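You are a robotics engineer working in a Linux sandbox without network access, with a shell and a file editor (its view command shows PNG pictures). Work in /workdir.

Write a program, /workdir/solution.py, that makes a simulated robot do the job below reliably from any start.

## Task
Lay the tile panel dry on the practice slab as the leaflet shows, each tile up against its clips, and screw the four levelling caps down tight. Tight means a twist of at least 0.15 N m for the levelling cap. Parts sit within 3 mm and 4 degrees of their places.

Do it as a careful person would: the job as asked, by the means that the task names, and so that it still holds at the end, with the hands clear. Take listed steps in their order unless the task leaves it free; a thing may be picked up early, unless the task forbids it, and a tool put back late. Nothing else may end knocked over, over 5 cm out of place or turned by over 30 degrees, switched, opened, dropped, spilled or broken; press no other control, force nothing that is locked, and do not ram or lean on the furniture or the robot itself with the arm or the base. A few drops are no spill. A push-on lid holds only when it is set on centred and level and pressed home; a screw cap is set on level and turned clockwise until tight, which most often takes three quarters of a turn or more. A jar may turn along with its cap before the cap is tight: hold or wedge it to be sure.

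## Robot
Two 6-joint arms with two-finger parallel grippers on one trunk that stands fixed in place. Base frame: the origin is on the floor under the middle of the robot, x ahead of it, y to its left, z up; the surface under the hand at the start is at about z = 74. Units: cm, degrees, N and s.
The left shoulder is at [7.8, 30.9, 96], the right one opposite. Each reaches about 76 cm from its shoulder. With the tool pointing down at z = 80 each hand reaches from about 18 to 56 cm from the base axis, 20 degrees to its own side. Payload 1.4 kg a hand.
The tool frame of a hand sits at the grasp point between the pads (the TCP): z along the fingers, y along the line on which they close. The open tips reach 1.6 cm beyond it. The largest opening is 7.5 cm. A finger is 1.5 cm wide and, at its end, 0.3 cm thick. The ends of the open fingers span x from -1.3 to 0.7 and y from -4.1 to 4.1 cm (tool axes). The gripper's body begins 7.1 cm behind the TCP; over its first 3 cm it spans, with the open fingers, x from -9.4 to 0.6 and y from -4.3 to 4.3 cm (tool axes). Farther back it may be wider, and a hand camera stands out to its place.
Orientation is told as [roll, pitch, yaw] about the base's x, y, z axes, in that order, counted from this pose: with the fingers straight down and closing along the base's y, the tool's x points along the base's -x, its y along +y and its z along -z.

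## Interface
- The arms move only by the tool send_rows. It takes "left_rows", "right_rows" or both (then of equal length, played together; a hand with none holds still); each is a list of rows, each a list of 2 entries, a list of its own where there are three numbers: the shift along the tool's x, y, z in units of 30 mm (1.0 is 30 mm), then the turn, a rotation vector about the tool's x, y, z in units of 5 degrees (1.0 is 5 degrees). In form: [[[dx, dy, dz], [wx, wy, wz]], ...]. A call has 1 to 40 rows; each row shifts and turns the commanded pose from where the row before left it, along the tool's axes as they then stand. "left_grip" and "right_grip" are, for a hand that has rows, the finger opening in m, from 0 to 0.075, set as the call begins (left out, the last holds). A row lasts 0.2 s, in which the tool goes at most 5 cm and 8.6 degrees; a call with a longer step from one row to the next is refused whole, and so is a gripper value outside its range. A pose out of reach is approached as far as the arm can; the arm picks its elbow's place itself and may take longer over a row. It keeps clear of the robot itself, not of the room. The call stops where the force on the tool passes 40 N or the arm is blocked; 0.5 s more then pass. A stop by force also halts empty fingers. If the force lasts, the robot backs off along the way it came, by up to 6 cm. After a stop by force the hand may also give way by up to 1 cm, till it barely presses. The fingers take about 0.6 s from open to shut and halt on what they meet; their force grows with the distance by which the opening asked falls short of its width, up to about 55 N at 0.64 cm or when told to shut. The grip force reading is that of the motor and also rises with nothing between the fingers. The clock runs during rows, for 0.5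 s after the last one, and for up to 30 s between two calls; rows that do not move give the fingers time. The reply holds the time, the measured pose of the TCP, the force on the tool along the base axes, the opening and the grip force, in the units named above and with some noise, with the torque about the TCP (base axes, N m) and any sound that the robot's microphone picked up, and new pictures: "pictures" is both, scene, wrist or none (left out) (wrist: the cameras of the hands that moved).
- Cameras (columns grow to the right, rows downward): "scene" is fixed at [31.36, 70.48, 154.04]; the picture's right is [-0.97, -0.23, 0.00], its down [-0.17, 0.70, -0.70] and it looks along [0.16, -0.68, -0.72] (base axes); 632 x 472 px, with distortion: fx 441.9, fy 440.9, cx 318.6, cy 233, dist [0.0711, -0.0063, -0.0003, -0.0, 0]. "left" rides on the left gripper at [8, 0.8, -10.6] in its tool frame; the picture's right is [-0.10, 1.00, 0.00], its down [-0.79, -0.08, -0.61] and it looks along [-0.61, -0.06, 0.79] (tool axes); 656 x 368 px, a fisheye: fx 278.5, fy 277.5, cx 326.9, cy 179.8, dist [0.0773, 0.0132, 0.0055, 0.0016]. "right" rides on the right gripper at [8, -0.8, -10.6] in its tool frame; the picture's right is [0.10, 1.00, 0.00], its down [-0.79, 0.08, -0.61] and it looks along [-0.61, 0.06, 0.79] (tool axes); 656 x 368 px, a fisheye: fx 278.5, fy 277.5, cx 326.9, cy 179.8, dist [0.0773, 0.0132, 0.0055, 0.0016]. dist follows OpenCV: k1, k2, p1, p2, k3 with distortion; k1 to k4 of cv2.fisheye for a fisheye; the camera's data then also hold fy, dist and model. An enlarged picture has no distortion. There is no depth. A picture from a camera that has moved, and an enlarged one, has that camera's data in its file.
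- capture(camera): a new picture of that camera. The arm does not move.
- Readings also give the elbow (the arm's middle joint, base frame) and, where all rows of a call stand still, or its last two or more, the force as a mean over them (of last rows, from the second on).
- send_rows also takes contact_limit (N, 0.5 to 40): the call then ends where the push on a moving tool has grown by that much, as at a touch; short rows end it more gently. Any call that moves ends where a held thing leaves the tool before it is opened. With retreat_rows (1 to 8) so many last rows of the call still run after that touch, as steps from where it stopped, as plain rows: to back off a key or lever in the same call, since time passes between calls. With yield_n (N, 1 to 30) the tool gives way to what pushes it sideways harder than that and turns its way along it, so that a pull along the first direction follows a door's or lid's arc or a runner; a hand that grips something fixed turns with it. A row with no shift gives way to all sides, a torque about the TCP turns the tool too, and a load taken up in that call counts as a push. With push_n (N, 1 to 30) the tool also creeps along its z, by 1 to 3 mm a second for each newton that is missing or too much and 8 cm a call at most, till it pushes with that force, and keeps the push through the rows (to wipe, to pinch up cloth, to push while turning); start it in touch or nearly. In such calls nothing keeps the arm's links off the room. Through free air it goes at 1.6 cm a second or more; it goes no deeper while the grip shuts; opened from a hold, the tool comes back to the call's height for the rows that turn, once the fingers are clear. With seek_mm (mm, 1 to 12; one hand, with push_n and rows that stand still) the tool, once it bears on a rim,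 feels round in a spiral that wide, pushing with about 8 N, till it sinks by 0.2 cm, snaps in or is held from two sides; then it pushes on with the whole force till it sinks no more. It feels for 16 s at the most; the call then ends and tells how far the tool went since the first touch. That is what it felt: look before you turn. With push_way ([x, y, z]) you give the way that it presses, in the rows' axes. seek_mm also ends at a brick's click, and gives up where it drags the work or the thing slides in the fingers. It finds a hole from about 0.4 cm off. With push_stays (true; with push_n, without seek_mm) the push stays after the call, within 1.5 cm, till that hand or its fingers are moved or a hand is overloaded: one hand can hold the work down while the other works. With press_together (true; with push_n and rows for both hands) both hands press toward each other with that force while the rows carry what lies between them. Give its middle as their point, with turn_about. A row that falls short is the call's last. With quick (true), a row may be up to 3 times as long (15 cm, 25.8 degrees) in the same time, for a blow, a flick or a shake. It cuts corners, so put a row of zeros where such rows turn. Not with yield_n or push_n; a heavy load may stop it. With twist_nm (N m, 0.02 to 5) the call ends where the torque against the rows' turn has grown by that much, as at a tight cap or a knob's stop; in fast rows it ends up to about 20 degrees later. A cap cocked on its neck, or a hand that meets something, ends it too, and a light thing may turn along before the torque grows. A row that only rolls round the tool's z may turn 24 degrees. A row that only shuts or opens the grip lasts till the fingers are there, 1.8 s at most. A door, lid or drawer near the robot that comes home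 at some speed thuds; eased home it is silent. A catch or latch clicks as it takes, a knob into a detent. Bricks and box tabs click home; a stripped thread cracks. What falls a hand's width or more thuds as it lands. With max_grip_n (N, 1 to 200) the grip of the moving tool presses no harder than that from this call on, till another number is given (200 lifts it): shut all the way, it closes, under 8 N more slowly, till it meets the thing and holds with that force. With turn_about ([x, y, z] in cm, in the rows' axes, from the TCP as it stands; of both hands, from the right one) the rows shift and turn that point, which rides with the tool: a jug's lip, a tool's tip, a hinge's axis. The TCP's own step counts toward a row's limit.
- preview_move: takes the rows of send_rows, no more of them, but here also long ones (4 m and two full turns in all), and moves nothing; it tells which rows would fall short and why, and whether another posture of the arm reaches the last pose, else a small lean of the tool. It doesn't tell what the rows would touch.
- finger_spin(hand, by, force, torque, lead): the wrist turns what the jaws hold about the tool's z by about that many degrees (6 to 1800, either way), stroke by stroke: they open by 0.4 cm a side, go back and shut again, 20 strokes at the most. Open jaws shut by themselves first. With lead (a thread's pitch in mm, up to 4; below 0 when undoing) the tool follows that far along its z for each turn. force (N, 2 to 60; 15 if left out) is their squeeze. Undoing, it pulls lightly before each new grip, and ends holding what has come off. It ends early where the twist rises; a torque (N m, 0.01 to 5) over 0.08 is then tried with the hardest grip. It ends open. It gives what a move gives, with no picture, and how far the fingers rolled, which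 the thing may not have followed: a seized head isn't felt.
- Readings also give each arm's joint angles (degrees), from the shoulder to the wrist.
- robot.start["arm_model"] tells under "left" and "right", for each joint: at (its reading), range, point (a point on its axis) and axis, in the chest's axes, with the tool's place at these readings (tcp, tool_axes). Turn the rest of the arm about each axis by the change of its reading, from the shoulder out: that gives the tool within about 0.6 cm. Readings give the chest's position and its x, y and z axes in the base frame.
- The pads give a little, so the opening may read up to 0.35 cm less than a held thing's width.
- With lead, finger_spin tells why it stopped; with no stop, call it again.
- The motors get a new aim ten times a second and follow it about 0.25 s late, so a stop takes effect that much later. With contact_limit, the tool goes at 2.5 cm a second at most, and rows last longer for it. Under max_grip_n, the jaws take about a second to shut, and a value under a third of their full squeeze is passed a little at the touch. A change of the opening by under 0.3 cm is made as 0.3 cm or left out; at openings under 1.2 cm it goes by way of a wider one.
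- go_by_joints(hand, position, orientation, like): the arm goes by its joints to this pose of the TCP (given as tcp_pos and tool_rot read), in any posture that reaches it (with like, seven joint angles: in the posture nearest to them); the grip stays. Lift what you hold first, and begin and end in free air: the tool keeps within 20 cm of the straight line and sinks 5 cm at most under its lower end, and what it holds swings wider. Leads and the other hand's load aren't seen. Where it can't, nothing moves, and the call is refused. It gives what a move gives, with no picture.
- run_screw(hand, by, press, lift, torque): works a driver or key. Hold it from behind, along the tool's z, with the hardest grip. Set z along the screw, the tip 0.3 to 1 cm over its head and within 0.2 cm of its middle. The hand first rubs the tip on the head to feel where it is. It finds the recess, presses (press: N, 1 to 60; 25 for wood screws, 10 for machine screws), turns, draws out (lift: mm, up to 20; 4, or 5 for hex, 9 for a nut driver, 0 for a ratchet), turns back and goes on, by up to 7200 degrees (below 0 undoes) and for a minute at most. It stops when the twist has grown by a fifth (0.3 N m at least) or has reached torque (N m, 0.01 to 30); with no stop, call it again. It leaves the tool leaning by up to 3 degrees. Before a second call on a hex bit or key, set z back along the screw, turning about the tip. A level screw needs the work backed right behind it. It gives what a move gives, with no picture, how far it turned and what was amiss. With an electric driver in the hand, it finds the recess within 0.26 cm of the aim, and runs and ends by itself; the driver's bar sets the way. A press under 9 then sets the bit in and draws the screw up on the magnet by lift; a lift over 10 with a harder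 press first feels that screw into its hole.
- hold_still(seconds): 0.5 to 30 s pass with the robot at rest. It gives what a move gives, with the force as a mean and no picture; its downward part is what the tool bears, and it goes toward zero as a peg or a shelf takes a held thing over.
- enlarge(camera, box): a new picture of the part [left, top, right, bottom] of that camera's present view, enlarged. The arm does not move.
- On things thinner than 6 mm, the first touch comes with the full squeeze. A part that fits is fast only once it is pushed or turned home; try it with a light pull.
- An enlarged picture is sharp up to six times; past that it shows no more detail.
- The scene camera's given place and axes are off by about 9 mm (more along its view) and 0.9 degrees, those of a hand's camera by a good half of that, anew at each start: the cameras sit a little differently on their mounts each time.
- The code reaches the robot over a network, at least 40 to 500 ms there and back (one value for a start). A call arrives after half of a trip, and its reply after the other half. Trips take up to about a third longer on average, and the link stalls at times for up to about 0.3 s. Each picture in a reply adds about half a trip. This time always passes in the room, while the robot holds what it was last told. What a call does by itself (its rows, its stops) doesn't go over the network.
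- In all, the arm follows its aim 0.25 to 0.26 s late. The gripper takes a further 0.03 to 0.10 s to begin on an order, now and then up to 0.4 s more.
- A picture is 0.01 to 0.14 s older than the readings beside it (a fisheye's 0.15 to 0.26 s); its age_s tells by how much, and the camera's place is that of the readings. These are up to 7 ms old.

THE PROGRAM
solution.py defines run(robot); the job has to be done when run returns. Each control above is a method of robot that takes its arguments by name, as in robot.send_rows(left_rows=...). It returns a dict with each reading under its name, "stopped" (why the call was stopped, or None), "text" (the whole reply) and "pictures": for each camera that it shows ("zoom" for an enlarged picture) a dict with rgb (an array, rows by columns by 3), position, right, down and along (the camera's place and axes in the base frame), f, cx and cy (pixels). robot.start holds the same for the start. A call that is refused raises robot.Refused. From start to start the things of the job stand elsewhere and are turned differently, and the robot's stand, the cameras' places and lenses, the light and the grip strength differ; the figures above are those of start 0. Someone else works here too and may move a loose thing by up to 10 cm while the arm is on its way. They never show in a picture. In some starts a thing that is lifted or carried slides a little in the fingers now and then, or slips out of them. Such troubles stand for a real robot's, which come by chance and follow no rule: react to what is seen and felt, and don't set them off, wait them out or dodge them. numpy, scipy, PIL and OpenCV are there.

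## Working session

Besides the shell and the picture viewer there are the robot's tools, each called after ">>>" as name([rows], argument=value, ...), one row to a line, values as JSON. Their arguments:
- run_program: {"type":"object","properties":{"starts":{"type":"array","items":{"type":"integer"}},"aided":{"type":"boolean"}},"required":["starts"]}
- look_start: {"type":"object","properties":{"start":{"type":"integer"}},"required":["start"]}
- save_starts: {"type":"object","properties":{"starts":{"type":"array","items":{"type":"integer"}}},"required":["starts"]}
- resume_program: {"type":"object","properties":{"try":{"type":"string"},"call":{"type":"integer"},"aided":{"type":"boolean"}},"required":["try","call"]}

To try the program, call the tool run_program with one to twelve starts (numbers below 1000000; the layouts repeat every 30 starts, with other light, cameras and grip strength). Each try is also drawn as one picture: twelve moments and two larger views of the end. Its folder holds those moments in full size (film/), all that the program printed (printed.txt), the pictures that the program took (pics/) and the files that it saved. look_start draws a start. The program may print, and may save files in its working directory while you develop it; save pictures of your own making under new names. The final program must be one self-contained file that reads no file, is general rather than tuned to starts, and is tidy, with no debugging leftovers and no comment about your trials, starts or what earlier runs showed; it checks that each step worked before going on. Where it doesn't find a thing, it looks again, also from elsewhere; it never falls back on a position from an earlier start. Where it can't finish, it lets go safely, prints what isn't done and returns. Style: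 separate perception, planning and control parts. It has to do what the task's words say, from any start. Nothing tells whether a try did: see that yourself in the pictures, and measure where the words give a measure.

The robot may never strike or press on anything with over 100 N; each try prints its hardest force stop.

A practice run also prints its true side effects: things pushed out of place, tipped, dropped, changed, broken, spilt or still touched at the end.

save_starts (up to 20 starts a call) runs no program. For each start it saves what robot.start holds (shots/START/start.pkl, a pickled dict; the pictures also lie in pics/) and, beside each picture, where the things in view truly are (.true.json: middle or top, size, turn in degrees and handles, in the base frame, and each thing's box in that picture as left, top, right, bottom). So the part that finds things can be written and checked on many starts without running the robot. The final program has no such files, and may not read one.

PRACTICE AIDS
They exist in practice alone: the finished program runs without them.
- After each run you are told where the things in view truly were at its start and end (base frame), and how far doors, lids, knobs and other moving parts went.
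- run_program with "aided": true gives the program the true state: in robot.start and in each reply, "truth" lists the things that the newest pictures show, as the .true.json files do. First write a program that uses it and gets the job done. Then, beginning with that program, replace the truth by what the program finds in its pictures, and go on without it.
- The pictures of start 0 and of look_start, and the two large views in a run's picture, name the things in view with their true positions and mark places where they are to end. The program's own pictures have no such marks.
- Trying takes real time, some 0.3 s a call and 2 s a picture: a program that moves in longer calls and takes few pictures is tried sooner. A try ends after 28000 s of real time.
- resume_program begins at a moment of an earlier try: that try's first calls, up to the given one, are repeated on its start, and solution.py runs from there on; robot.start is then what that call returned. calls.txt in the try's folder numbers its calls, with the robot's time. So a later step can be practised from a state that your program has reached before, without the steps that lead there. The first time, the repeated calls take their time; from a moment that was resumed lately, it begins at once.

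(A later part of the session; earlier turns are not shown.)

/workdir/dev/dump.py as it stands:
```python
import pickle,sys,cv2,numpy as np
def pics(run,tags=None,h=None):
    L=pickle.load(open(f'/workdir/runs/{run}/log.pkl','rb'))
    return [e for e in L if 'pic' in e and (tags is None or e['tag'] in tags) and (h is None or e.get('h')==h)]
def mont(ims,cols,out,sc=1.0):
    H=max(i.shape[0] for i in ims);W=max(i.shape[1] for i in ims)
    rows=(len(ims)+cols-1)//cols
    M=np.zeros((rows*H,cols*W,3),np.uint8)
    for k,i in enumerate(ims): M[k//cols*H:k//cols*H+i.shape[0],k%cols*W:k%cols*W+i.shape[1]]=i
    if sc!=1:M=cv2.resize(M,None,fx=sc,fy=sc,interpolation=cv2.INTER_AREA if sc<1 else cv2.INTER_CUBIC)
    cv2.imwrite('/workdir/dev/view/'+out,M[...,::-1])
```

```bash
cd /workdir/dev; cat src/70_arm.py src/80_skills.py
```

```text
# =============================================================================
# Control: moving a soft arm whose joints stick
# =============================================================================

ROW_SHIFT, ROW_TURN, MOST_ROWS = 30.0 / 10, 5.0, 40
JOINT_STIFFNESS = np.array([0.7, 1.4, 1.4, 0.11, 0.11, 0.11])


def read_pose(reply, hand):
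    rotation = Rotation.from_euler("xyz", reply[hand + "_tool_rot"], degrees=True).as_matrix()
    return pose(reply[hand + "_tcp_pos"], rotation @ FINGERS_DOWN)


def eased(count):
    """Shares of a way for that many rows, starting and ending gently."""
    speeds = np.minimum(np.minimum(np.arange(1, count + 1), np.arange(count, 0, -1)), 3)
    return np.cumsum(speeds) / speeds.sum()


class Stopped(Exception):
    """The robot has ended a move by itself: the hand met something, or lost what it held."""


class Lag:
    """By how many degrees each joint trails its command, learnt by a Kalman filter for each.

    The terms are a middle, the friction against either way, the growth of both with the lever of
    the hand's weight, and the sag under a load."""

    USUAL = [(0.03, -0.13, -0.38, 0.08, -0.03, 0.03), (0.35, 1.47, 0.9, 0.75, 0.7, 0.63),
             (0.0, -0.1, 0.0, 0.0, 0.35, 0.0), (0.0, 0.28, 0.0, 0.15, 0.0, 0.0), (1.0,) * 6]
    SIGMAS = [(0.1, 0.12, 0.22, 0.15, 0.07, 0.1), (0.05, 0.07, 0.1, 0.1, 0.05, 0.06),
              (0.0, 0.1, 0.25, 0.2, 0.15, 0.0), (0.0, 0.05, 0.2, 0.1, 0.05, 0.0), (0.35,) * 6]
    SCATTER = np.array([0.12, 0.22, 0.33, 0.26, 0.13, 0.14])

    def __init__(self):
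        self.weights = np.array(self.USUAL).T
        self.spread = np.array([np.diag(sigmas ** 2) for sigmas in np.array(self.SIGMAS).T])

    @staticmethod
    def terms(directions, levers, sag):
        return np.stack([np.ones(6), directions, levers / 10, directions * levers / 10, sag], 1)

    def lead(self, *state):
        return (self.weights * self.terms(*state)).sum(axis=1)

    def learn(self, trails, directions, levers, sag):
        terms = self.terms(directions, levers, sag)
        misfits = trails - (self.weights * terms).sum(axis=1)
        for j in np.flatnonzero(directions):
            shared = self.spread[j] @ terms[j]
            expected = terms[j] @ shared + self.SCATTER[j] ** 2
            gain = shared / max(expected, misfits[j] ** 2 / 6)
            self.weights[j] += gain * misfits[j]
            self.spread[j] -= np.outer(gain, shared)


class Arm:
    """One arm. It leads its commands by the joints' lag, and by what they give under a force.

    load is the weight in the hand and its point in the tool frame; bend is the part of the
    command that makes the tool press on something. The command is reckoned from the rows sent,
    and drifts; reckoned counts the calls since it was last set outright."""

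    def __init__(self, robot, hand):
        self.robot, self.hand, self.side = robot, hand, 1 if hand == "left" else -1
        start = robot.start
        self.linkage = Linkage(self.side, start["chest position"])
        self.eye = Eye(self.linkage, start["pictures"][hand], read_pose(start, hand))
        self.calibration, self.lag = self.eye.calibration, Lag()
        self.load, self.bend, self.came, self.reckoned = None, np.zeros(6), np.zeros(6), 0
        self.aim = read_pose(start, hand)
        self.joints, self.slack = self.linkage.joints(self.aim), np.zeros(6)
        self._take(start)
        self.goal = self.posture

    @property
    def tool(self):
        return self.calibration.tool(self.joints, self.slack)

    @property
    def posture(self):
        """The joints' readings without their play."""
        return self.joints - self.calibration.play * self.slack

    @property
    def command(self):
        return self.linkage.joints(self.aim)

    def _take(self, reply):
        """Takes up the readings of a reply; the joints and the tool's pose refine each other."""
        coarse = np.delete(reply[self.hand + "_joint angles"], 2)
        weights = 1 / np.array([0.006] * 3 + [0.03] * 3)
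        slope = derivative(self.linkage.tool, coarse) * weights[:, None]
        misfit = twist_between(self.linkage.tool(coarse), read_pose(reply, self.hand)) * weights
        joints = coarse + np.linalg.solve(slope.T @ slope + np.eye(6) / 0.03 ** 2, slope.T @ misfit)
        self.slack = np.clip(self.slack + (joints - self.joints) / self.calibration.play, -1, 1)
        self.calibration.travel(joints - self.joints)
        self.joints, self.opening = joints, reply[self.hand + "_grip_width"]
        self.force, self.moment = np.array(reply[self.hand + "_contact_force"]), np.array(reply[self.hand + "_moment"])  # DEV
        return reply

    def give(self, posture, force, point):
        """By how much the joints give when the tool exerts a force (N) at a point of its own frame."""
        slope = derivative(lambda joints: self.calibration.tool(joints, 0.0) @ pose(point), posture)
        return slope[:3].T @ np.degrees(force) / 100 / JOINT_STIFFNESS

    def _burden(self, posture):
        """The levers of the hand's weight, and the sag under the load."""
        sag = np.zeros(6) if self.load is None else self.give(posture, UP * self.load[0], self.load[1])
        return self.linkage.levers(posture), sag

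    def _rows(self, aims):
        rows = []
        for aim in aims:
            step = inverse(self.aim) @ aim
            shift, spin = step[:3, 3], turn_vector(step[:3, :3])
            parts = max(1, math.ceil(norm(shift) / 4.9), math.ceil(norm(spin) / 8.5))
            for i in range(parts):
                along = turn(spin * i / parts).T @ shift / parts
                rows.append([(along / ROW_SHIFT).tolist(), (spin / parts / ROW_TURN).tolist()])
            self.aim = aim
        return rows

    def send(self, commands, opening=None, **options):
        """Plays joint commands as rows. Gives the last reply."""
        self.came, self.reckoned = np.zeros(6), self.reckoned + 1
        rows = self._rows([self.linkage.tool(np.clip(command, LOWEST_JOINTS + 0.5, HIGHEST_JOINTS - 0.5))
                           for command in commands])
        if opening is not None:
            options[self.hand + "_grip"] = min(max(opening, 0.0), WIDEST_OPENING) / 100
        for first in range(0, len(rows), MOST_ROWS):
            try:
                reply = self._take(self.robot.send_rows(**{self.hand + "_rows": rows[first:first + MOST_ROWS]}, **options))
                reason = reply["stopped"] or ("out of reach" in reply["text"] and "out of reach")
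            except self.robot.Refused as refusal:
                reason = f"refused: {refusal}"
            if reason:
                self.take_aim()
                raise Stopped(reason)
        return reply

    def _at_ease(self):
        """The command with which the arm stays where it is and presses on nothing."""
        return self.joints + self.lag.lead(np.zeros(6), *self._burden(self.joints))

    def set_command(self, joints):
        """Sets the command outright, to joint angles near the present ones. Gives whether the robot took it."""
        aim = self.linkage.tool(joints)
        angles = Rotation.from_matrix(aim[:3, :3] @ FINGERS_DOWN).as_euler("xyz", degrees=True)
        before = self.tool  # DEV
        try:
            self._take(self.robot.go_by_joints(hand=self.hand, position=aim[:3, 3].tolist(), orientation=angles.tolist(),
                                               like=np.insert(self.joints, 2, 0.0).tolist()))
        except self.robot.Refused:
            print("   refused")  # DEV
            return False
        REC.note(tag="sync", hand=self.hand, calls=self.reckoned, jump=twist_between(before, self.tool))  # DEV
        self.aim, self.reckoned = aim, 0
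        return True

    def take_aim(self):
        """Sets the command anew where the arm stands. The robot changes it by itself whenever either arm is stopped."""
        joints = np.clip(self._at_ease(), LOWEST_JOINTS + 3, HIGHEST_JOINTS - 3)
        if not any(self.set_command(joints + lift * np.array([0, -1, 0.5, 0, 0, 0])) for lift in (0.0, 0.5, 1.5, 3.0)):
            self.aim, self.reckoned = self.linkage.tool(self.joints), math.inf
        self.goal, self.bend = self.posture, np.zeros(6)

    def cancel_drift(self, calls):
        if self.reckoned >= calls:
            self.set_command(self.command)

    def relax(self):
        """Takes the push out of the arm, so that it stays put when it is freed."""
        self.send([self._at_ease()])
        self.goal, self.bend = self.posture, np.zeros(6)

    def follow(self, postures, speeds, opening=None, press=None, **options):
        """Moves through the postures, to each at about so many cm a row. Gives the ways the joints last turned.

        press is a force and its point; it builds up on the way, and the arm then goes on from its
        last goal rather than from where it is, and so keeps its push. With a limit on their
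        squeeze among the options, the jaws get to their opening before the arm sets out."""
        way = np.array([self.posture if press is None else self.goal, *postures])
        bend = np.zeros(6) if press is None else self.give(way[-1], *press)
        tools = [self.linkage.tool(posture) for posture in way]
        steps = [twist_between(a, b) for a, b in zip(tools, tools[1:])]
        lengths = np.cumsum([0.0] + [max(norm(step[:3]) / speed, norm(step[3:]) / min(4 * speed, 7.5), 1e-6)
                                     for step, speed in zip(steps, np.broadcast_to(speeds, len(steps)))])
        count = math.ceil(max(lengths[-1] + min(lengths[-1], 2), np.abs(bend - self.bend).max() / 0.8))
        shares = np.r_[0, eased(count)]
        timed = np.stack([np.interp(shares * lengths[-1], lengths, angles) for angles in way.T], 1)
        commands, directions, run = self._led(timed)
        commands += self.bend + np.outer(shares, bend - self.bend)
        self.send([self.command, *commands] if "max_grip_n" in options else commands, opening, **options)
        self.goal, self.bend = way[-1], bend
        if press is None:
            self.slack = np.where(run > 1.5, directions, self.slack)
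        REC.note(tag="follow", hand=self.hand, q=self.joints, cmd=self.command, goal=self.goal, dirs=directions, run=run, bend=bend, slack=self.slack, load=self.load, press=press, tool=self.tool)  # DEV
        return directions * (run > 1.0)

    def _led(self, timed):
        """Commands that lead each joint along its timed angles. Small turns back are left out."""
        ahead, directions, run = self.command - self.bend - timed[0], np.zeros(6), np.zeros(6)
        commands, held, burden = [], timed[0].copy(), self._burden(timed[-1])
        for i, posture in enumerate(timed[1:], 1):
            coming = np.sign(timed[i:] - timed[i - 1:-1])
            same_way = np.cumprod(coming == coming[0], axis=0).sum(axis=0)
            stretch = timed[i - 1 + same_way, np.arange(6)] - held
            going = (np.abs(stretch) > 0.08) | (coming[0] == directions)
            going &= (posture - held) * coming[0] > 0
            run = np.where(going, np.where(coming[0] == directions, run, 0) + np.abs(posture - held), run)
            directions = np.where(going, coming[0], directions)
            ahead = np.where(going, self.lag.lead(directions, *burden) + self.calibration.play * directions, ahead)
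            if i == 1:
                commands.append(held + ahead)
            held = np.where(going, posture, held)
            commands.append(held + ahead)
        return np.array(commands), directions, run

    def travel(self, postures, speeds, opening=None):
        """Moves through free air, so that the lag can be learnt once the arm has come to rest.
        If it ends far off, the command is not what it was reckoned to be."""
        self.came = self.follow(postures, speeds, opening)
        if norm(twist_between(self.linkage.tool(self.posture), self.linkage.tool(self.goal))[:3]) > 1.0:
            print("   far off", twist_between(self.linkage.tool(self.posture), self.linkage.tool(self.goal)))  # DEV
            self.take_aim()
            self.follow(postures[-1:], 1.0)

    def glide(self, tools, speeds, opening=None, press=None, **options):
        """Moves the tool along straight lines through some poses."""
        postures, paces = [], []
        start = self.tool if press is None else self.calibration.tool(self.goal, 0.0)
        for a, b, speed in zip([start, *tools], tools, np.broadcast_to(speeds, len(tools))):
            twist = twist_between(a, b)
            count = 1 + int(max(norm(twist[:3]) / 1.5, norm(twist[3:]) / 5))
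            postures += [self.calibration.joints(moved(a, twist * (i + 1) / count)) for i in range(count)]
            paces += [speed] * count
        self.follow(postures, paces, opening, press, **options)

    def grip(self, opening, **options):
        self.send([self.command], opening, **options)

    def picture(self):
        """A picture from the hand's camera once the arm has come to rest."""
        came, pictures = self.came, self.send([self.command], pictures="wrist")["pictures"]
        REC.note(tag="lag", hand=self.hand, trail=self.command - self.joints, came=came, burden=self._burden(self.joints), lead=self.lag.lead(came, *self._burden(self.joints)), weights=self.lag.weights.copy())  # DEV
        self.lag.learn(self.command - self.joints, came, *self._burden(self.joints))
        return (pictures if self.hand in pictures else self.robot.capture(camera=self.hand)["pictures"])[self.hand]

    def look(self, closely=None):
        """Takes a picture and, if points are given, an enlarged one round them."""
        look = self.eye.look([self.picture()], self.joints, self.slack, self.opening)
        if closely is not None:
            self.enlarge(look, closely)
        return look

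    def enlarge(self, look, points):
        wide = look.views[0]
        pixels = wide.project(look.in_camera(points))
        half = np.clip(np.ptp(pixels, axis=0).max() / 2 + 12, 60, 150)
        middle = np.clip((pixels.min(axis=0) + pixels.max(axis=0)) / 2, half, wide.size - half)
        box = [int(v) for v in (*(middle - half), *(middle + half))]
        look.views.append(View(self.robot.enlarge(camera=self.hand, box=box)["pictures"]["zoom"], self.eye.grey))


# =============================================================================
# Control: looking about
# =============================================================================

PARKING = (28.0, 42.0, 96.0)
FIRST_VIEWS = [((36, 12, 97), -20, 10), ((34, 22, 104), -30, 25), ((36, 4, 102), 0, 20), ((40, 26, 98), -55, 10)]
SLAB_VIEWS = [(24, -30, 10, 0), (20, -85, 0, 12), (22, 45, 15, -10), (19, 0, 28, 0)]
BOARD_VIEWS = [(6, 26, 10), (6, 38, 10), (-13, 38, 0), (-13, 26, 0)]
CLOSE_VIEWS = [(-80, 0), (0, 0), (-45, 15), (40, 10)]


class Lookout:
    """Both arms, one at a time, and the scene that they keep in view. held is the part in the
    busy arm's hand and grip tells how it sits there; taken tells how it sat when it was taken, or last slid."""

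    def __init__(self, robot):
        self.arms = [Arm(robot, hand) for hand in ("left", "right")]
        self.scene = Scene()
        self.busy = list(self.arms)
        self.held = self.grip = self.taken = None

    def _move(self, arm, posture, opening=None):
        points = [finger_points(*sorted((round(arm.opening, 1), round(opening or arm.opening, 1)))), HAND_BODY]
        if self.held is not None:
            shape = self.held.kind.shape
            points.append(apply(inverse(self.grip.tool), np.r_[shape.corners, shape.points]))
        way = passage(arm.calibration, Terrain(self.scene.others(self.held)), arm.posture, posture, np.concatenate(points))
        arm.travel(way, [2.5] + [3.0 if self.held else 4.0] * (len(way) - 3) + [1.2, 1.2], opening)

    def park(self, arm):
        self._move(arm, arm.linkage.joints(pose(np.multiply(PARKING, (1, arm.side, 1)), tool_rotation(0))))
        self.busy.remove(arm)

    def use(self, arm):
        for other in [other for other in self.busy if other is not arm]:
            self.park(other)
        if arm not in self.busy:
            arm.take_aim()
        self.busy = [arm]

    def travel(self, arm, tool, opening=None):
        self.use(arm)
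        if self.held is None:
            arm.cancel_drift(20)
        self._move(arm, arm.calibration.joints(tool), opening)

    def look(self, arm, closely=None):
        """Takes pictures, and corrects the arm's calibration if the slab shows in them."""
        look = arm.look(closely)
        if self.held is not None:
            self.held.pose = look.tool @ inverse(self.grip.tool)
        before = look.tool  # DEV
        look.anchored = arm.eye.learn_from_slab(look, self.scene.parts)
        REC.note(tag="look", hand=arm.hand, eye=look.eye, tool=look.tool, pred=before, ok=look.anchored, fit=arm.eye.last and (arm.eye.last.agreement, arm.eye.last.seen), grey=arm.eye.grey, w=look.opening, nv=len(look.views), parts=[(p.kind.name, p.pose, p.placed) for p in self.scene.parts])  # DEV
        return look

    def view(self, arm, point, distance, yaw, tilt, roll=0.0, closely=None):
        """A look at a point, or None where the arm can't get one."""
        tool = viewpoint(arm.calibration, np.array(point, float), distance, yaw, tilt, roll)
        if tool is None:
            return None
        self.travel(arm, tool, WIDEST_OPENING)
        return self.look(arm, closely)

    def find_slab(self, arm):
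        self.use(arm)
        for position, yaw, tilt in FIRST_VIEWS:
            if arm.eye.knows_slab:
                break
            tool = pose(np.multiply(position, (1, arm.side, 1)), tool_rotation(yaw * arm.side, tilt))
            self._move(arm, arm.linkage.joints(tool), WIDEST_OPENING)
            arm.eye.find_slab(arm.picture(), arm.joints, arm.slack, arm.opening)
        return arm.eye.knows_slab

    def calibrate(self, arm):
        """Learns the arm's errors from looks at the slab and at its own fingers."""
        fingers_seen = 0
        for distance, yaw, tilt, roll in SLAB_VIEWS:
            look = self.view(arm, (0, 3 * arm.side, 0), distance, yaw * arm.side, tilt, roll * arm.side)
            if look is not None and fingers_seen < 2:
                arm.enlarge(look, apply(look.tool, [(0, 4.5, 1.5), (0, -4.5, -2)]))
                fingers_seen += arm.eye.learn_from_fingers(look)

    def survey(self, arm):
        for x, y, tilt in BOARD_VIEWS:
            look = self.view(arm, (x, y * arm.side, BOARD_Z), 30, 0, tilt)
            if look is not None:
                self.scene.update(look)

    def nearest_arm(self, point):
        """The arm whose shoulder is nearest to a point; the busy one is kept unless it is much farther."""
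        return min(self.arms, key=lambda arm: norm(apply(arm.calibration.base, arm.linkage.shoulder) - point)
                   - 8 * (arm in self.busy))

    def search_round(self, point, kind):
        """Looks for what is lacking of a kind: first round a point, then all over the bench."""
        spots = [np.array((x, y, BOARD_Z)) for x in (-14, 0, 14) for y in range(-45, 46, 15)]
        spots.sort(key=lambda spot: norm(spot - point))
        for spot, yaw in [(point, 0), (point, 40), (point, -40)] + [(spot, 0) for spot in spots]:
            if kind not in self.scene.lacking():
                break
            look = self.view(self.nearest_arm(spot), spot, 26, yaw, 10)
            if look is not None:
                self.scene.update(look)
        return kind not in self.scene.lacking()

    def inspect(self, place, part, from_here=False):
        """Looks at a part from one side after another till it is plain whether it sits in a place.
        Gives None if it does not show."""
        guess, looks, credits = part.pose, [], []
        for yaw, tilt in [(None, None)] * from_here + CLOSE_VIEWS:
            corners = apply(part.pose, part.kind.shape.corners)
            arm = self.busy[0] if yaw is None else self.nearest_arm(part.centre)
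            look = self.look(arm, corners) if yaw is None else self.view(
                arm, part.centre, 15 + part.kind.shape.radius / 2, yaw * arm.side, tilt, closely=corners)
            if look is None or not look.anchored:
                print(f"   #{REC.n} inspect", yaw, "no look" if look is None else "not anchored")  # DEV
                continue
            looks.append(look)
            credits = self.scene.refine(part, guess, looks)
            print(f"   #{REC.n} inspect", yaw, np.array(credits), place.error(part), "sd", np.sqrt(np.diag(part.spread)), place.admits(part), place.is_plain(part)); REC.note(tag="rest", kind=part.kind.name, pose=part.pose, place=place.pose)  # DEV
            if sum(credits) > (1.0 if part.kind is TRIM else 0.75) and place.is_plain(part):
                break
        return place.admits(part) if credits else None
```

```bash
cd /workdir/dev; cat src/82_hands.py src/90_job.py; cat rec.py; cat exp/e10.py
```

```text
# =============================================================================
# Control: taking a part, setting it down, pushing it, turning a cap
# =============================================================================

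GRIP_FORCE = {"tile": 45, "trim": 50, "clip": 30, "cap": 25}
WEIGHT = {"tile": 1.1, "trim": 0.4, "clip": 0.03, "cap": 0.1}
DOWN_FORCE, SLIDE_FORCE, PUSH_FORCE, SCREW_FORCE = 1.2, 0.8, 1.0, 1.0
SCREW_SQUEEZE, SNUG_TWIST, TIGHT_TWIST = 55, 0.08, 0.21
RUNNING_SPEED, TIGHTENING_SPEED, TIGHTENING_ANGLE = 1.9, 0.19, 24


class Hands(Lookout):
    """What the hands do with the parts."""

    def approach(self, route):
        """Brings a hand over a part and looks at it from there. Gives the pick, if the part is still there."""
        part, pick = route.part, route.pick()
        for _ in range(3):
            if pick is None:
                break
            self.travel(pick.arm, pick_hover(pick.tool), WIDEST_OPENING if pick.opening < 4 else pick.opening)
            planned = pick.tool
            self.scene.update(self.look(pick.arm, apply(part.pose, part.kind.shape.corners)))
            if part not in self.scene.parts:
                break
            pick = route.renew(self.scene.others(part), pick)
            if pick is not None and np.all(np.abs(twist_between(planned, pick.tool)) < (1.5, 1.5, 1.5, 10, 10, 10)):
                return pick
        return None

    @staticmethod
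    def _close_in(arm, tool):
        """Repeats the end of a move while the arm has stuck short of it. Gives whether it has got there."""
        for _ in range(2):
            if np.all(np.abs(twist_between(tool, arm.tool)[:3]) < (0.3, 0.3, 0.18)):
                break
            arm.glide([tool], 0.3)
        print("   at", _, twist_between(tool, arm.tool))  # DEV
        return norm(twist_between(tool, arm.tool)[:3]) < 0.7

    def holds(self, arm, grip):
        return 0.08 < arm.opening and -0.45 < arm.opening - grip.width < 0.6

    def take(self, part, pick):
        """Takes a part from its hover. Gives whether the hand holds it."""
        arm = pick.arm
        arm.glide([backed_off(pick.tool, 3.2), backed_off(pick.tool, 1.0), pick.tool], (1.0, 0.9, 0.5), pick.opening)
        arrived = self._close_in(arm, pick.tool)
        if arrived:
            arm.grip(0.0, max_grip_n=GRIP_FORCE[part.kind.sort])
        print("   width", arm.opening, pick.grip.width)  # DEV
        if arrived and self.holds(arm, pick.grip):
            self.held, self.grip = part, grip_made(part, pick, arm.tool, arm.opening)
            self.taken = self.grip
            arm.load = WEIGHT[part.kind.sort], apply(inverse(self.grip.tool), part.kind.shape.centre)
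        else:
            arm.grip(pick.opening)
            part.failed_grips.append((arm.hand, pick.grip))
        arm.glide([backed_off(arm.tool, 3.0)], 0.8)
        return self.held is not None

    def measure_grip(self, arm):
        """Looks how the part sits in the hand. Gives by how far its corners differ from what was thought."""
        part, corners = self.held, self.held.kind.shape.corners
        look = self.look(arm, apply(arm.tool @ inverse(self.grip.tool), corners))
        if not self.holds(arm, self.grip):
            raise Stopped("the part has slipped out")
        thought = part.pose = look.tool @ inverse(self.grip.tool)
        found, slid = find_in_hand(part.kind, look.tool @ inverse(self.taken.tool), look, self.scene.others(part))
        if found is not None:
            part.pose, self.grip = found, Grip(inverse(found) @ look.tool, self.grip.width)
            self.taken = self.grip if slid else self.taken
        print(f"   #{REC.n} grip", found is not None, "SLID" * slid, twist_between(inverse(look.tool) @ thought, inverse(self.grip.tool)), look.anchored)  # DEV
        REC.note(tag="grip", kind=part.kind.name, pose=part.pose, guess=thought)  # DEV
        return np.linalg.norm(apply(part.pose, corners) - apply(thought, corners), axis=1).max()

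    def bring(self, route, arm, aside):
        """Carries the held part to over where it is to be set down. Gives the put, if there is one."""
        for _ in range(3):
            put = route.put(arm, self.grip, aside)
            if put is None:
                break
            self.travel(arm, put.poses[0] @ self.grip.tool)
            if self.measure_grip(arm) < 0.6:
                break
        return put

    def descend(self, arm, put):
        """Lowers the held part in stages till it touches down. Gives False if it comes to rest too high."""
        touch, height = put.poses[1], put.way.height
        corners = self.held.kind.shape.corners
        print("   hover", twist_between(put.poses[0], self.held.pose))  # DEV
        for level in np.linspace(height, -0.2, 2 + int(height / 1.3))[1:]:
            arm.glide([shifted(touch, UP * level) @ self.grip.tool], 0.4)
            rise = (apply(arm.tool @ inverse(self.grip.tool), corners) - apply(touch, corners))[:, 2].max() - max(level, 0)
            print(f"   level {level:.1f} rise {rise:.2f}", twist_between(shifted(touch, UP * max(level, 0)), arm.tool @ inverse(self.grip.tool)))  # DEV
            if rise > (0.6 if level > 0 else 0.48):
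                return False
        return True

    def slide(self, arm, stage, goal):
        """Pushes the held part down and up against its guides. Gives False if it has run well past them."""
        point = apply(inverse(goal @ self.grip.tool), stage.point)
        aim, force = shifted(goal, 0.12 * stage.push - 0.1 * UP), SLIDE_FORCE * stage.push - DOWN_FORCE * UP
        for _ in range(4):
            arm.glide([aim @ self.grip.tool], 0.2 if stage.push.any() else 1.2, press=(force, point))
            short = (stage.point - apply(arm.tool, point)) * stage.push
            yaw = twist_between(goal @ self.grip.tool, arm.tool)[5]
            print("   slide", force, "miss", apply(arm.tool, point) - stage.point, twist_between(goal @ self.grip.tool, arm.tool)[3:])  # DEV
            if not stage.push.any() or short.min() < -0.5 or (short.max() < 0.08 and abs(yaw) < 0.9):
                break
            force = force + 0.7 * stage.push * (short > 0.08)
            aim = turned_about(aim, -UP * yaw * 0.8 * (abs(yaw) > 0.6), stage.point)
        return short.min() > -0.75

    def seat(self, arm, put):
        """Takes the held part along its way. Gives whether it is to be let go where it has got to."""
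        stages = zip(put.way.stages[1:], put.poses[2:])
        if not self.descend(arm, put):
            return False
        if put.way.binds:
            with contextlib.suppress(Stopped):
                for stage, goal in stages:
                    self.slide(arm, stage, goal)
            return True
        if not all(self.slide(arm, stage, goal) for stage, goal in stages):
            return False
        if not put.is_final:
            return True
        self.measure_grip(arm)
        print("   seen", twist_between(put.poses[-1], self.held.pose))  # DEV
        guided = np.abs(put.way.stages[-1].push) + UP
        return (np.abs(twist_between(put.poses[-1], self.held.pose)[:3]) * guided).max() < 0.42

    def set_down(self, route, arm):
        """Carries the held part on and lets go of it; if it won't go into its place, on a spare spot.
        Gives the put, or None if the part is still held."""
        for aside in False, False, False, True, True:
            put = self.bring(route, arm, aside)
            if put is None:
                continue
            print(f"  #{REC.n} put", put.is_final, desc(put.poses[-1] @ self.grip.tool), round(put.cost, 1), put.way.stages[-1].push)  # DEV
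            if self.seat(arm, put):
                self.release(arm, put.way.rest)
                return put
            arm.relax()
            arm.glide([shifted(arm.tool, UP * put.way.height)], 0.5)
        return None

    def release(self, arm, rest):
        """Lets go of the held part, which should come to rest at that pose, and backs off."""
        part, grip = self.held, self.grip
        self.held = self.grip = arm.load = None
        part.pose, part.spread = rest, spread_of(0.15, 1.5)
        terrain = Terrain(self.scene.others(part))
        gap = min((RELEASE_GAP, 0.4, 0.7), key=lambda gap: terrain.crowding(arm.tool[None], grip.width, grip.opening(gap))[0] - gap)
        self._withdraw(arm, grip.opening(gap))

    @staticmethod
    def _withdraw(arm, opening):
        arm.relax()
        arm.grip(opening)
        arm.glide([backed_off(arm.tool, 1.5), backed_off(arm.tool, 5.0)], (0.5, 1.2))
        arm.grip(WIDEST_OPENING)

    def let_go(self):
        """Sets the held part down on whatever lies under it."""
        arm, part = self.busy[0], self.held
        hanging = arm.tool @ inverse(self.grip.tool)
        drop = Terrain(self.scene.others(part)).gaps(hanging[None], part.kind.shape.skin[0], (0.0,))[0][0]
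        with contextlib.suppress(Stopped):
            arm.glide([shifted(arm.tool, -UP * drop)], 0.5)
        self.release(arm, arm.tool @ inverse(self.grip.tool))

    def push(self, push, distance):
        """Pushes a part over that distance, up to its stop."""
        arm = push.arm
        start, end = (shifted(push.tool, push.direction * way) for way in (-PUSH_RUN_UP, distance + 0.1))
        self.travel(arm, shifted(start, UP * 2.5), push.opening)
        self.look(arm)
        arm.glide([start], 0.5)
        if self._close_in(arm, start):
            arm.glide([push.tool], 0.25)
            for strength in PUSH_FORCE * np.array([1.0, 1.8, 2.6]):
                arm.glide([end], 0.2, press=(push.direction * strength, UP * FINGER_TIP))
                print("   pushed", strength, twist_between(end, arm.tool))  # DEV
                if twist_between(arm.tool, end)[:3] @ push.direction < 0.2:
                    break
            arm.relax()
        back = shifted(arm.tool, -push.direction * 0.5)
        arm.glide([back, shifted(back, UP * 4.5)], (0.4, 1.2))
        arm.grip(WIDEST_OPENING)

    def _reach_round(self, stroke, angle, height):
        """Brings the open jaws round a cap."""
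        self.travel(stroke.arm, backed_off(stroke.at(angle, height), 3.0), stroke.opening)
        self.look(stroke.arm)
        stroke.arm.glide([stroke.at(angle, height)], 0.7)

    @staticmethod
    def _turn(stroke, start, end, height, speed, twist):
        """Grips a cap anew at one angle of a stroke and turns it to another, or till it withstands a twist (N m).
        Gives how far it has turned, and whether it has met that twist."""
        arm, press = stroke.arm, (-UP * SCREW_FORCE, stroke.grip_point)
        arm.glide(stroke.arc(stroke.angle_of(arm.tool), start, height), RUNNING_SPEED, stroke.opening, max_grip_n=SCREW_SQUEEZE)
        arm.cancel_drift(6)
        try:
            arm.glide(stroke.arc(start, end, height, THREAD_PITCH), speed, 0.0, press, max_grip_n=SCREW_SQUEEZE, twist_nm=twist)
        except Stopped as stop:
            print(f"   #{REC.n} h {height:.2f} twist {twist:.2f} met after {stroke.angle_of(arm.tool) - start:.1f}", str(stop)[:60])  # DEV
            if "torque" not in str(stop):
                raise
            return stroke.angle_of(arm.tool) - start, True
        print(f"   #{REC.n} h {height:.2f} twist {twist:.2f} Mz {arm.moment[2]:.2f} w {arm.opening}", twist_between(stroke.at(end, height - THREAD_PITCH * (end - start) / 360), arm.tool))  # DEV
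        return end - start, False

    def _tighten(self, stroke, height):
        """Turns a cap slowly till it withstands the full twist from the outset. Gives False if it still runs freely."""
        start, free_turns = (stroke.angle - TIGHTENING_ANGLE) / 2, 0
        for _ in range(6):
            turned, met = self._turn(stroke, start, start + TIGHTENING_ANGLE, height, TIGHTENING_SPEED, TIGHT_TWIST)
            free_turns += not met
            if (met and turned < 6) or free_turns == 2:
                break
        return met

    def screw(self, stroke, height):
        """Runs a cap down from that height till it is snug, and then tightens it. Gives whether it has got tight."""
        self._reach_round(stroke, 0, height)
        snug_twist, tight = SNUG_TWIST, False
        for _ in range(math.ceil((height + 0.6) / THREAD_PITCH * 360 / stroke.angle) + 1):
            turned, snug = self._turn(stroke, 0, stroke.angle, height, RUNNING_SPEED, snug_twist)
            height -= THREAD_PITCH * turned / 360
            if snug:
                snug_twist = min(1.3 * snug_twist, 0.15)
                if tight := self._tighten(stroke, height):
                    break
        self._withdraw(stroke.arm, stroke.opening)
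        return tight

    def unscrew(self, stroke, height):
        """Loosens a cap by one stroke."""
        self._reach_round(stroke, stroke.angle, height)
        self._turn(stroke, stroke.angle, 0, height, RUNNING_SPEED, 4 * TIGHT_TWIST)
        self._withdraw(stroke.arm, stroke.opening)

    def recover(self):
        """After a stop: notes whether the held part has slipped out, and lifts the hands clear."""
        for arm in self.busy:
            with contextlib.suppress(Stopped):
                arm.relax()
            if self.held is not None and not self.holds(arm, self.grip):
                self.held.pose = arm.tool @ inverse(self.grip.tool)
                self.scene.lose(self.held)
                self.held = self.grip = arm.load = None
            with contextlib.suppress(Stopped):
                if self.held is None:
                    arm.grip(arm.opening + 0.6)
                arm.glide([backed_off(arm.tool, 3.0)], 0.8)


# =============================================================================
# The job
# =============================================================================

MOST_TRIES, MOST_ROUNDS = 12, 4
PUSH_OPENING, LARGEST_GAP, HIGHEST_TIGHT_CAP = 6.8, 0.15, 0.65


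class Job:
    """Works through the leaflet's steps, and goes back to whatever is found out of its place."""

    def __init__(self, robot):
        self.hands = Hands(robot)
        self.scene, self.steps = self.hands.scene, leaflet_steps()
        self.places = [place for step in self.steps for place in step]
        self.caps = sorted(self.steps[-1], key=lambda cap: cap.pose[0, 3])

    def attempt(self, action, *arguments, times=1):
        """Carries out an action; where the robot stops it, the hands are lifted clear before the next time."""
        for _ in range(times):
            try:
                return action(*arguments)
            except Stopped as stop:
                print(f"#{REC.n} STOPPED in {action.__name__}:", stop)  # DEV
                self.hands.recover()
        return None

    def get_ready(self, arm):
        if not self.hands.find_slab(arm):
            return False
        self.hands.calibrate(arm)
        self.hands.survey(arm)
        return True

    def loose(self, kind):
        """The loose parts of a kind; if one of them lies on the slab, that one."""
        parts = [part for part in self.scene.parts if part.kind is kind and not part.placed]
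        return [part for part in parts if over_slab(part.centre)] or parts

    def route_to(self, place):
        parts = [self.hands.held] if self.hands.held else self.loose(place.kind)
        return best_route(self.hands.arms, parts, self.scene.parts, place) if parts else None

    def next_place(self):
        """The open place of the earliest step; of several, the one that is begun or else the hardest to serve."""
        for step in self.steps:
            places = [place for place in step if place.part is None]
            if places:
                begun = [place for place in places if place.tries]
                return begun[0] if begun else max(places, key=lambda place: getattr(self.route_to(place), "cost", 0))
        return None

    def find_missing(self):
        while self.scene.missing:
            part = self.scene.missing[-1]
            print(f"#{REC.n} looking for", part.kind.name, part.centre)  # DEV
            self.hands.search_round(np.array([*part.centre[:2], 0.0]), part.kind)
            self.scene.missing.pop()

    def carry(self, route):
        """Takes a part along one leg of a route. Gives the put, or None if that has not worked."""
        hands = self.hands
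        if hands.held is None:
            pick = hands.approach(route)
            if pick is None:
                print(f"#{REC.n} {route.place.name}: no pick after the approach", route.part in self.scene.parts)  # DEV
                if route.part not in self.scene.parts:
                    self.scene.lose(route.part)
                return None
            print(f"#{REC.n} {route.place.name}: {pick.arm.hand} {desc(pick.tool)} cost {route.cost:.1f} lean {lean_of(route.part.pose):.0f}")  # DEV
            if not hands.take(route.part, pick):
                return None
            hands.measure_grip(pick.arm)
        return hands.set_down(route, hands.busy[0])

    def push_home(self, place, part, sits):
        """Pushes a tile up to its clips if there is a gap. Gives whether it was pushed.
        Tight caps are loosened for that only if the tile does not sit."""
        gap, clamps = place.gap(part), [cap for cap in self.caps if cap.tight and cap.borders(place)]
        if gap < LARGEST_GAP or (sits and clamps):
            return False
        for cap in clamps:
            self.loosen(cap)
        point = place.pose[:3, 3] + place.outward * (2.5 + gap) - Y_AXIS * np.sign(place.pose[1, 3])
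        push = plan_push(self.hands.arms, Terrain(self.scene.parts), point, -place.outward, PUSH_OPENING, (0.3, 0.95))
        print(f"  #{REC.n} push {gap:.2f}", push and (push.arm.hand, desc(push.tool), round(push.cost, 1)))  # DEV
        if push is not None:
            self.hands.push(push, gap)
            part.pose = place.pose
        return push is not None

    def confirm(self, place, part, from_here=False):
        """Checks that a part sits in its place, and pushes it there if that is all it lacks."""
        sits = self.hands.inspect(place, part, from_here)
        for _ in range(2):
            if sits is None or not self.push_home(place, part, sits):
                break
            sits = self.hands.inspect(place, part, True)
        place.part, part.placed = part if sits else None, bool(sits)
        if not sits: print(f"#{REC.n} NOT SEATED", place.name, sits)  # DEV
        if sits is None:
            self.scene.lose(part)

    def serve(self, place):
        """One try at a place."""
        self.find_missing()
        route = self.route_to(place)
        if route is None:
            print(f"#{REC.n} no part for", place.name)  # DEV
            if not self.hands.search_round(place.pose[:3, 3], place.kind):
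                place.tries += MOST_TRIES // 3
            return
        part, free_hand = route.part, self.hands.held is None
        stuck = free_hand and route.pick() is None
        if stuck: print(f"#{REC.n} no pick for", place.name, part.centre, lean_of(part.pose))  # DEV
        if free_hand and (place.admits(part) or stuck and norm(place.error(part)[:3]) < 2):
            self.confirm(place, part)
        elif stuck:
            self.scene.lose(part)
        elif (put := self.carry(route)) is not None and put.is_final:
            self.confirm(place, part, True)

    def review(self, places):
        """Checks that parts still sit in their places. Clips that tiles lie on can't be seen."""
        covered = [place for place in places if place.kind is CLIP
                   and any(other.part and other.kind.sort == "tile" and other.borders(place) for other in self.places)]
        for place in sorted(places, key=lambda place: place.pose[1, 3] * -self.hands.busy[0].side):
            if place.part is not None and place not in covered:
                print(f"#{REC.n} review", place.name)  # DEV
                self.attempt(self.confirm, place, place.part, times=3)

    def lay(self):
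        """Fills the open places. Gives whether it has filled them all."""
        while (place := self.next_place()) is not None and place.tries < MOST_TRIES:
            REC.checkpoint(self)  # DEV
            place.tries += 1
            self.attempt(self.serve, place)
            if place.part is None and place.tries % 4 == 0 and self.hands.held is None:
                self.review([other for other in self.places if other.borders(place)])
        return place is None

    def stroke_for(self, cap):
        """A stroke that turns a cap, if there is one, and the cap's height on its thread."""
        height = float(np.clip(cap.error(cap.part)[2], 0, THREAD_LENGTH))
        return plan_stroke(self.hands.arms, self.scene.parts, cap.pose[:3, 3]), height

    def loosen(self, cap):
        stroke, height = self.stroke_for(cap)
        if stroke is not None:
            print(f"#{REC.n} loosen", cap.name)  # DEV
            cap.tight = False
            self.hands.unscrew(stroke, height)

    def tighten(self, cap):
        """Screws a cap tight and checks that it is down on the tiles; one that has jammed higher up is freed."""
        stroke, height = self.stroke_for(cap)
        if stroke is None:
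            return
        print(f"#{REC.n} tighten {cap.name}: {stroke.arm.hand} {stroke.angle} {desc(stroke.tool)} cost {stroke.cost:.1f} h {height:.2f}")  # DEV
        tight = self.hands.screw(stroke, height)
        cap.part.pose = cap.pose
        self.confirm(cap, cap.part, True)
        if tight and cap.part is not None:
            cap.tight = True
            if cap.error(cap.part)[2] > HIGHEST_TIGHT_CAP:
                self.loosen(cap)

    def undone(self):
        return [place.name + (" is not tight" if place.part else " is not in place") for place in self.places
                if place.part is None or (place.kind is CAP and not place.tight)]

    def work(self):
        """Setting the caps on may jolt the outer tiles and tightening may drag them, so each is followed by a review."""
        for _ in range(MOST_ROUNDS):
            if not self.undone() or not self.lay():
                break
            REC.checkpoint(self)  # DEV
            self.review([place for place in self.places if place.outward is not None])
            for cap in self.caps:
                if not cap.tight and all(place.part for place in self.places):
                    REC.checkpoint(self)  # DEV
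                    self.attempt(self.tighten, cap)
            REC.checkpoint(self)  # DEV
            self.review([place for place in self.places if place.kind is not CAP])

    def finish(self):
        if self.hands.held is not None:
            self.attempt(self.hands.let_go)
        for arm in list(self.hands.busy):
            self.attempt(self.hands.park, arm, times=3)
        undone = self.undone()
        print("Not done: " + "; ".join(undone) + "." if undone else "The panel is laid and its caps are tight.")


def run(robot):
    job = Job(robot)
    if all(job.attempt(job.get_ready, arm, times=3) for arm in job.hands.arms):
        job.work()
    job.finish()


# ---- dev recorder
import pickle as _pk,copy as _cp
np.set_printoptions(precision=2,suppress=True,linewidth=170)
def desc(T):
    y=T[:3,1];return f'{T[:3,3].round(1)} yaw{math.degrees(math.atan2(-y[0],y[1])):.0f} t{math.degrees(math.asin(-T[2,0])):.0f} r{math.degrees(math.asin(y[2])):.0f}'
_ARM=('aim','joints','slack','goal','opening','bend')
class _Rec:
    def __init__(s,robot):
        s._r=robot;s.Refused=robot.Refused;s.start=robot.start;s._f=open('rec.pkl','wb');s.n=0;s._put('start',{},robot.start)
    def _put(s,name,kw,r):
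        r=dict(r);r['pictures']={k:{a:b for a,b in p.items() if a!='rgb'} for k,p in r.get('pictures',{}).items()}
        if name=='start':s._start=r
        _pk.dump((name,kw,r),s._f);s._f.flush()
    def note(s,**kw):_pk.dump(('note',kw,s.n),s._f);s._f.flush()
    def checkpoint(s,job):
        h=job.hands;P=job.scene.parts
        if h.held is None:s.note(tag='ck',start=s._start,n=s.n,busy=[a.hand for a in h.busy],
            arms=[dict({k:getattr(a,k) for k in _ARM},cal=(a.calibration.state,a.calibration.spread,a.calibration.base),grey=a.eye.grey,lag=(a.lag.weights,a.lag.spread)) for a in h.arms],
            parts=[(p.kind.name,p.pose,p.spread,p.credit,p.placed) for p in P],places=[(P.index(p.part) if p.part in P else None,p.tries,getattr(p,'tight',False)) for p in job.places])
    def restore(s,ck):
        s.start=s._start=ck['start'];job=Job(s);h=job.hands;K={k.name:k for k in STOCK}
        for a,d in zip(h.arms,ck['arms']):
            for k in _ARM:setattr(a,k,d[k])
            a.calibration.state,a.calibration.spread,a.calibration.base=d['cal'];a.eye.grey=d['grey'];a.eye.knows_slab=True;a.lag.weights,a.lag.spread=d['lag']
        h.busy=[a for a in h.arms if a.hand in ck['busy']];job.scene.parts=P=[Part(K[p[0]],*p[1:]) for p in ck['parts']]
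        for p,(i,t,tight) in zip(job.places,ck['places']):p.part=None if i is None else P[i];p.tries=t;p.tight=tight
        return job
    def __getattr__(s,name):
        f=getattr(s._r,name)
        def g(**kw):
            try:r=f(**kw)
            except s.Refused as e:
                _pk.dump(('refused',kw,str(e)),s._f);raise
            s.n+=1;s._put(name,kw,r);return r
        return g
_run=run
def run(robot):
    global REC
    REC=_Rec(robot);_run(REC)
import pickle,traceback
def last_ck(run):
    ck=None
    with open(f'/workdir/runs/{run}/rec.pkl','rb') as f:
        while True:
            try:e=pickle.load(f)
            except EOFError:return ck
            if e[0]=='note' and e[1].get('tag')=='ck':ck=e[1]
_take0=Arm._take
def _take1(self,reply):
    t=[l for l in reply.get('text','').split('\n') if any(w in l.lower() for w in('sound','heard','crack','click'))]
    if t:print('SOUND',t)
    self.truth=reply.get('truth') or getattr(self,'truth',None);return _take0(self,reply)
Arm._take=_take1
def truth(arm,foot=(47.7,9.2)):
    T=arm.truth['things'] if isinstance(arm.truth,dict) else arm.truth or []
    return ' '.join(f"{t['name'][:1] if 'tile' in t['name'] else t['name'][-4:]}{t['centre']}{t['yaw']:.0f}/{t['tilt']}" for t in T if math.dist(t['centre'][:2],foot)<(6.5 if 'tile' in t['name'] else 2)).replace(', ',',')
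def run(robot):
    import os
    for variant in range(5):
        try:os.mkdir(f'/tmp/variant{variant}');break
        except FileExistsError:pass
    print('variant',variant)
    ck=last_ck('012_start24');job=REC.restore(ck);hands=job.hands
    place=job.steps[-2][0];foot=place.pose[:3,3]
    for a in hands.arms:a.cancel_drift(0)
    part=min(job.loose(CAP),key=lambda p:norm(p.centre[:2]-(12,41)))
    for _ in range(2):
        put=job.carry(best_route(hands.arms,[part],job.scene.parts,place))
        if put and put.is_final:break
    hands.inspect(place,part,True);print(truth(hands.busy[0]))
    stroke=plan_stroke(hands.arms,Terrain([p for p in job.scene.parts if norm(p.centre[:2]-foot[:2])>1]),foot)
    arm=stroke.arm;point=apply(inverse(stroke.tools[0]),foot+UP*2.4);height=1.2
    hands.travel(arm,backed_off(shifted(stroke.tools[0],UP*height),3),stroke.opening);hands.look(arm);arm.glide([shifted(stroke.tools[0],UP*height)],.7)
    send=arm.send;take_aim=arm.take_aim
    def state(tag,goal):print(f'#{REC.n} {tag} Mz {arm.moment[2]:.2f} F{arm.force} w{arm.opening}',twist_between(goal,arm.tool))
    def pic():arm.send([arm.command],pictures='wrist');print('      ',truth(arm))
    for k in range(12):
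        heights=np.maximum(np.linspace(height,height-.15,len(stroke.tools)),0.2);height-=.15
        tools=shifted(stroke.tools,np.outer(heights,UP))
        arm.send=lambda c,o=None,s=None,**kw:send(c,o,s,twist_nm=(0.08,0.2)[variant%2],**kw);arm.take_aim=lambda:None
        try:arm.glide(tools[1:],1.9,0.,(-UP*1.0,point),(40,55)[variant%2]);stop=None
        except Stopped as s:stop=s
        del arm.send,arm.take_aim
        i=int(np.argmin([norm(twist_between(t,arm.tool)[3:]) for t in tools]))
        state(f'k{k} h{height:.2f} i{i} {stop}',tools[i])
        if stop:
            arm.take_aim();state('aimed',tools[i])
        if k>=6 or k==2 or stop:pic()
        arm.grip(stroke.opening)
        if i:arm.glide(shifted(stroke.tools[i-1::-1],UP*heights[-1]),1.9)
        if k%2 or stop:arm.cancel_drift(0)
        if stop and height<0.4:break
    hands.look(arm);print(truth(arm))
    start=shifted(stroke.tools[2],UP*.2);arm.glide([start],1.0)
    arm.glide([turned_about(start,-UP*5,foot)],.3);arm.send([arm.command]);state('dry',turned_about(start,-UP*5,foot))
    arm.grip(0,200);state('shut',turned_about(start,-UP*5,foot))
    try:
      for a in (6,7,8,9,10,11,12,13,14,16,18,20,23,26,30,35,40):
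        goal=turned_about(start,-UP*a,foot);arm.glide([goal],.2,None,(-UP*1.0,point));arm.send([arm.command]);state(f'step {a}',goal)
        if a in(8,11,14,20,30,40):pic()
    except Stopped as s:print(s)
    arm.relax();arm.grip(3.8);arm.glide([backed_off(arm.tool,5)],1.0);arm.grip(7.5);part.pose=place.pose;hands.inspect(place,part,True);print(truth(arm))
```

```bash
cd /workdir/dev; cat lib.py truth.py tp.py; cat tr.py; ls ../shots ../runs; nproc; free -m
```

```text
import sys;sys.path.insert(0,"/workdir/dev")
import glob,pickle,time,sys,os
for f in sorted(glob.glob('/workdir/dev/src/*.py')): exec(compile(open(f).read(),f,'exec'))
np.set_printoptions(precision=2,suppress=True,linewidth=170)
from dump import mont
def draw(im,kind,placed,look,view,others=(),col=(0,255,255),sc=1):
    vis=visible_edges(kind.shape,placed,look,others);t=Trace(kind,placed,look,view,vis,2)
    if t.count:
        for p,o in zip(t.pixels,t.outline):cv2.circle(im,tuple(int(round(((x+.5)*sc-.5)*8)) for x in p),8,col if o else (255,0,255),-1,cv2.LINE_AA,3)
def img(view,sc=1):
    im=np.clip(view.image*175,0,255).astype(np.uint8)
    return cv2.resize(im,None,fx=sc,fy=sc,interpolation=cv2.INTER_CUBIC) if sc!=1 else im.copy()
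def drawres(im,kind,placed,look,view,others=(),sc=1):
    vis=visible_edges(kind.shape,placed,look,others);t=Trace(kind,placed,look,view,vis,3)
    if not t.count:return
    o,st=t.matches(np.zeros(t.count),2.2);noise=np.hypot(0.35,0.015*np.linalg.norm(t.gain,axis=1))
    for p,oo,s,n,ol in zip(t.pixels,o,st,noise,t.outline):
        col=((0,255,0) if ol else (0,200,255)) if abs(oo)<2.2*n and s>0.12 else (255,0,0) if s>0.12 else (255,0,255)
        cv2.circle(im,tuple(int(round(((x+.5)*sc-.5)*8)) for x in p),9,col,-1,cv2.LINE_AA,3)
def records(run):
    d=run if run.startswith('/') else '/workdir/runs/'+run;out=[];n=0
    with open(d+'/rec.pkl','rb') as f:
        while True:
            try:e=pickle.load(f)
            except EOFError:break
            if e[0] not in('note','refused'):
                if e[0]!='start':n+=1
                e[2]['_n']=n;e[2]['_d']=d
            out.append(e)
    files={k:iter(sorted(glob.glob(f'{d}/pics/*_{k}.png'),key=lambda f:int(os.path.basename(f).split('_')[0]))) for k in('left','right','scene','zoom')}
    for e in out:
        if e[0] not in('note','refused'):
            for k,p in e[2]['pictures'].items():p['file']=next(files[k],None)
    return out
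def with_rgb(r):
    r=dict(r);r['pictures']={k:dict(p,rgb=cv2.imread(p['file'])[...,::-1].copy()) for k,p in r['pictures'].items()};return r
class End(BaseException):pass
class Replay:
    class Refused(Exception):pass
    def __init__(s,run,stop=None):
        s.L=[e for e in records(run) if e[0]!='note'];s.start=with_rgb(s.L[0][2]);s.i=0;s.n=0;s.stop=stop
    def note(s,**kw):pass
    def __getattr__(s,name):
        def g(**kw):
            s.i+=1
            if s.i>=len(s.L) or (s.stop and s.n>=s.stop):raise End('end')
            e=s.L[s.i]
            if e[0]=='refused':raise s.Refused(e[2])
            if e[0]!=name:raise End(f'diverged at {s.n+1}: {name} vs {e[0]}')
            s.n+=1;return with_rgb(e[2])
        return g
import json
KN={'black brick tile':BLACK,'white brick tile':WHITE,'green brick tile':GREEN,'levelling clip':CLIP,'edge trim':TRIM,'levelling cap':CAP}
def things(s):return json.load(open(glob.glob(f'/workdir/shots/{s%30}/pics/*scene.true.json')[0]))['things']
def slab_at(s):
    c=[t for t in things(s) if 'cap' in t['name']][0]['centre'];return np.array([c[0]-12,c[1]-41,76.2])
def true_parts(s):
    S=slab_at(s);o=[]
    for t in things(s):
        k=KN[t['name']];h={'tile':1.0,'clip':3.2,'trim':1.3,'cap':3.4}[k.sort]
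        p=Part(k,flat_pose(np.array(t['centre'])-S-UP*h/2,t['yaw']+90));p.tilt=t['tilt'];p.t=t;o.append(p)
    return o
exec(open('/workdir/dev/lib.py').read());exec(open('/workdir/dev/truth.py').read())
class A:
    def __init__(s,h,S):
        s.hand=h;s.calibration=Calibration(Linkage(1 if h=='left' else -1,(0,0,96)),np.eye(4));s.calibration.base=pose(-S)
def desc(T):
    z=T[:3,2];y=T[:3,1];return f'yaw{math.degrees(math.atan2(-y[0],y[1])):.0f} t{math.degrees(math.asin(-T[2,0])):.0f} r{math.degrees(math.asin(y[2])):.0f}'
def sim(s,v=True):
    S=slab_at(s);arms=[A(h,S) for h in('left','right')];P=true_parts(s)
    while sum(p.kind is CAP for p in P)<4:P.append(Part(CAP,flat_pose((12,41-6*sum(p.kind is CAP for p in P),-1))))
    out=[];t0=time.time();worst=0;rel=0;wp=0
    for step in leaflet_steps():
        while step:
            R=[best_route(arms,[p for p in P if p.kind is pl.kind and not p.placed],P,pl) for pl in step];r=max(R,key=lambda r:r.cost if r else 0)
            pk=r.pick()
            if pk is None:out.append('FAIL '+r.place.name);step.remove(r.place);continue
            pu=r.put(pk.arm,pk.grip);worst=max(worst,r.cost)
            if v:print(f'{r.place.name:46s} {r.cost:.1f} {pk.arm.hand} {r.part.centre} {desc(pk.tool)} {pk.cost:.1f} -> {"" if pu.is_final else pu.way.rest[:3,3]} {desc(pu.poses[-1]@pk.grip.tool)} {pu.cost:.1f}')
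            r.part.pose=pu.way.rest
            if pu.is_final:
                pl=r.place
                if pl.outward is not None:
                    p=plan_push(arms,Terrain(P),pl.pose[:3,3]+pl.outward*3.25-Y_AXIS*np.sign(pl.pose[1,3]),-pl.outward,6.8,(.3,.95))
                    if v:print('    push',p and (p.arm.hand,desc(p.tool),round(p.cost,1)))
                    wp=max(wp,p.cost if p else 99)
                r.part.pose=r.place.pose;r.part.placed=True;step.remove(r.place)
            else:rel+=1
            if rel>25:return
    print(s,S[:2],'worst %.1f push %.1f relays %d %.0fs'%(worst,wp,rel,time.time()-t0),out)
if __name__=='__main__':
    for s in sys.argv[1:]:sim(int(s),len(sys.argv)==2)
import pickle,sys,math
run=sys.argv[1];foot=eval(sys.argv[2]) if len(sys.argv)>2 else (47.7,9.2)
n=-1;last=None
with open(f'/workdir/runs/{run}/rec.pkl','rb') as f:
    while True:
        try:e=pickle.load(f)
        except EOFError:break
        if e[0] in('note','refused'):continue
        n+=1;t=e[2].get('truth')
        if t:
            T=t['things'] if isinstance(t,dict) else t
            s=' '.join(f"{t['name'][:1] if 'tile' in t['name'] else t['name'][-4:]}{t['centre']}{t['yaw']:.0f}/{t['tilt']}" for t in T if math.dist(t['centre'][:2],foot)<(6.5 if 'tile' in t['name'] else 2)).replace(', ',',')
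            if s!=last:print(n,round(e[2]['time']),s)
            last=s
../runs:
003_start2
004_start2
005_start11
005_start15
005_start2
005_start4
006_start15
006_start3
007_start0
007_start1
007_start10
007_start11
007_start2
007_start3
007_start4
007_start5
007_start6
007_start7
007_start8
007_start9
008_start11
008_start2
008_start4
009_start11
009_start2
009_start4
010_start24
011_start2
011_start24
011_start9
012_start0
012_start2
012_start24
013_start24
014_start24
015_start24

../shots:
0
1
10
11
12
13
14
15
16
17
18
19
2
20
21
22
23
24
25
26
27
28
29
3
4
5
6
7
8
9
2
               total        used        free      shared  buff/cache   available
Mem:            3984         313        3731          13         128        3671
Swap:              0           0           0
```

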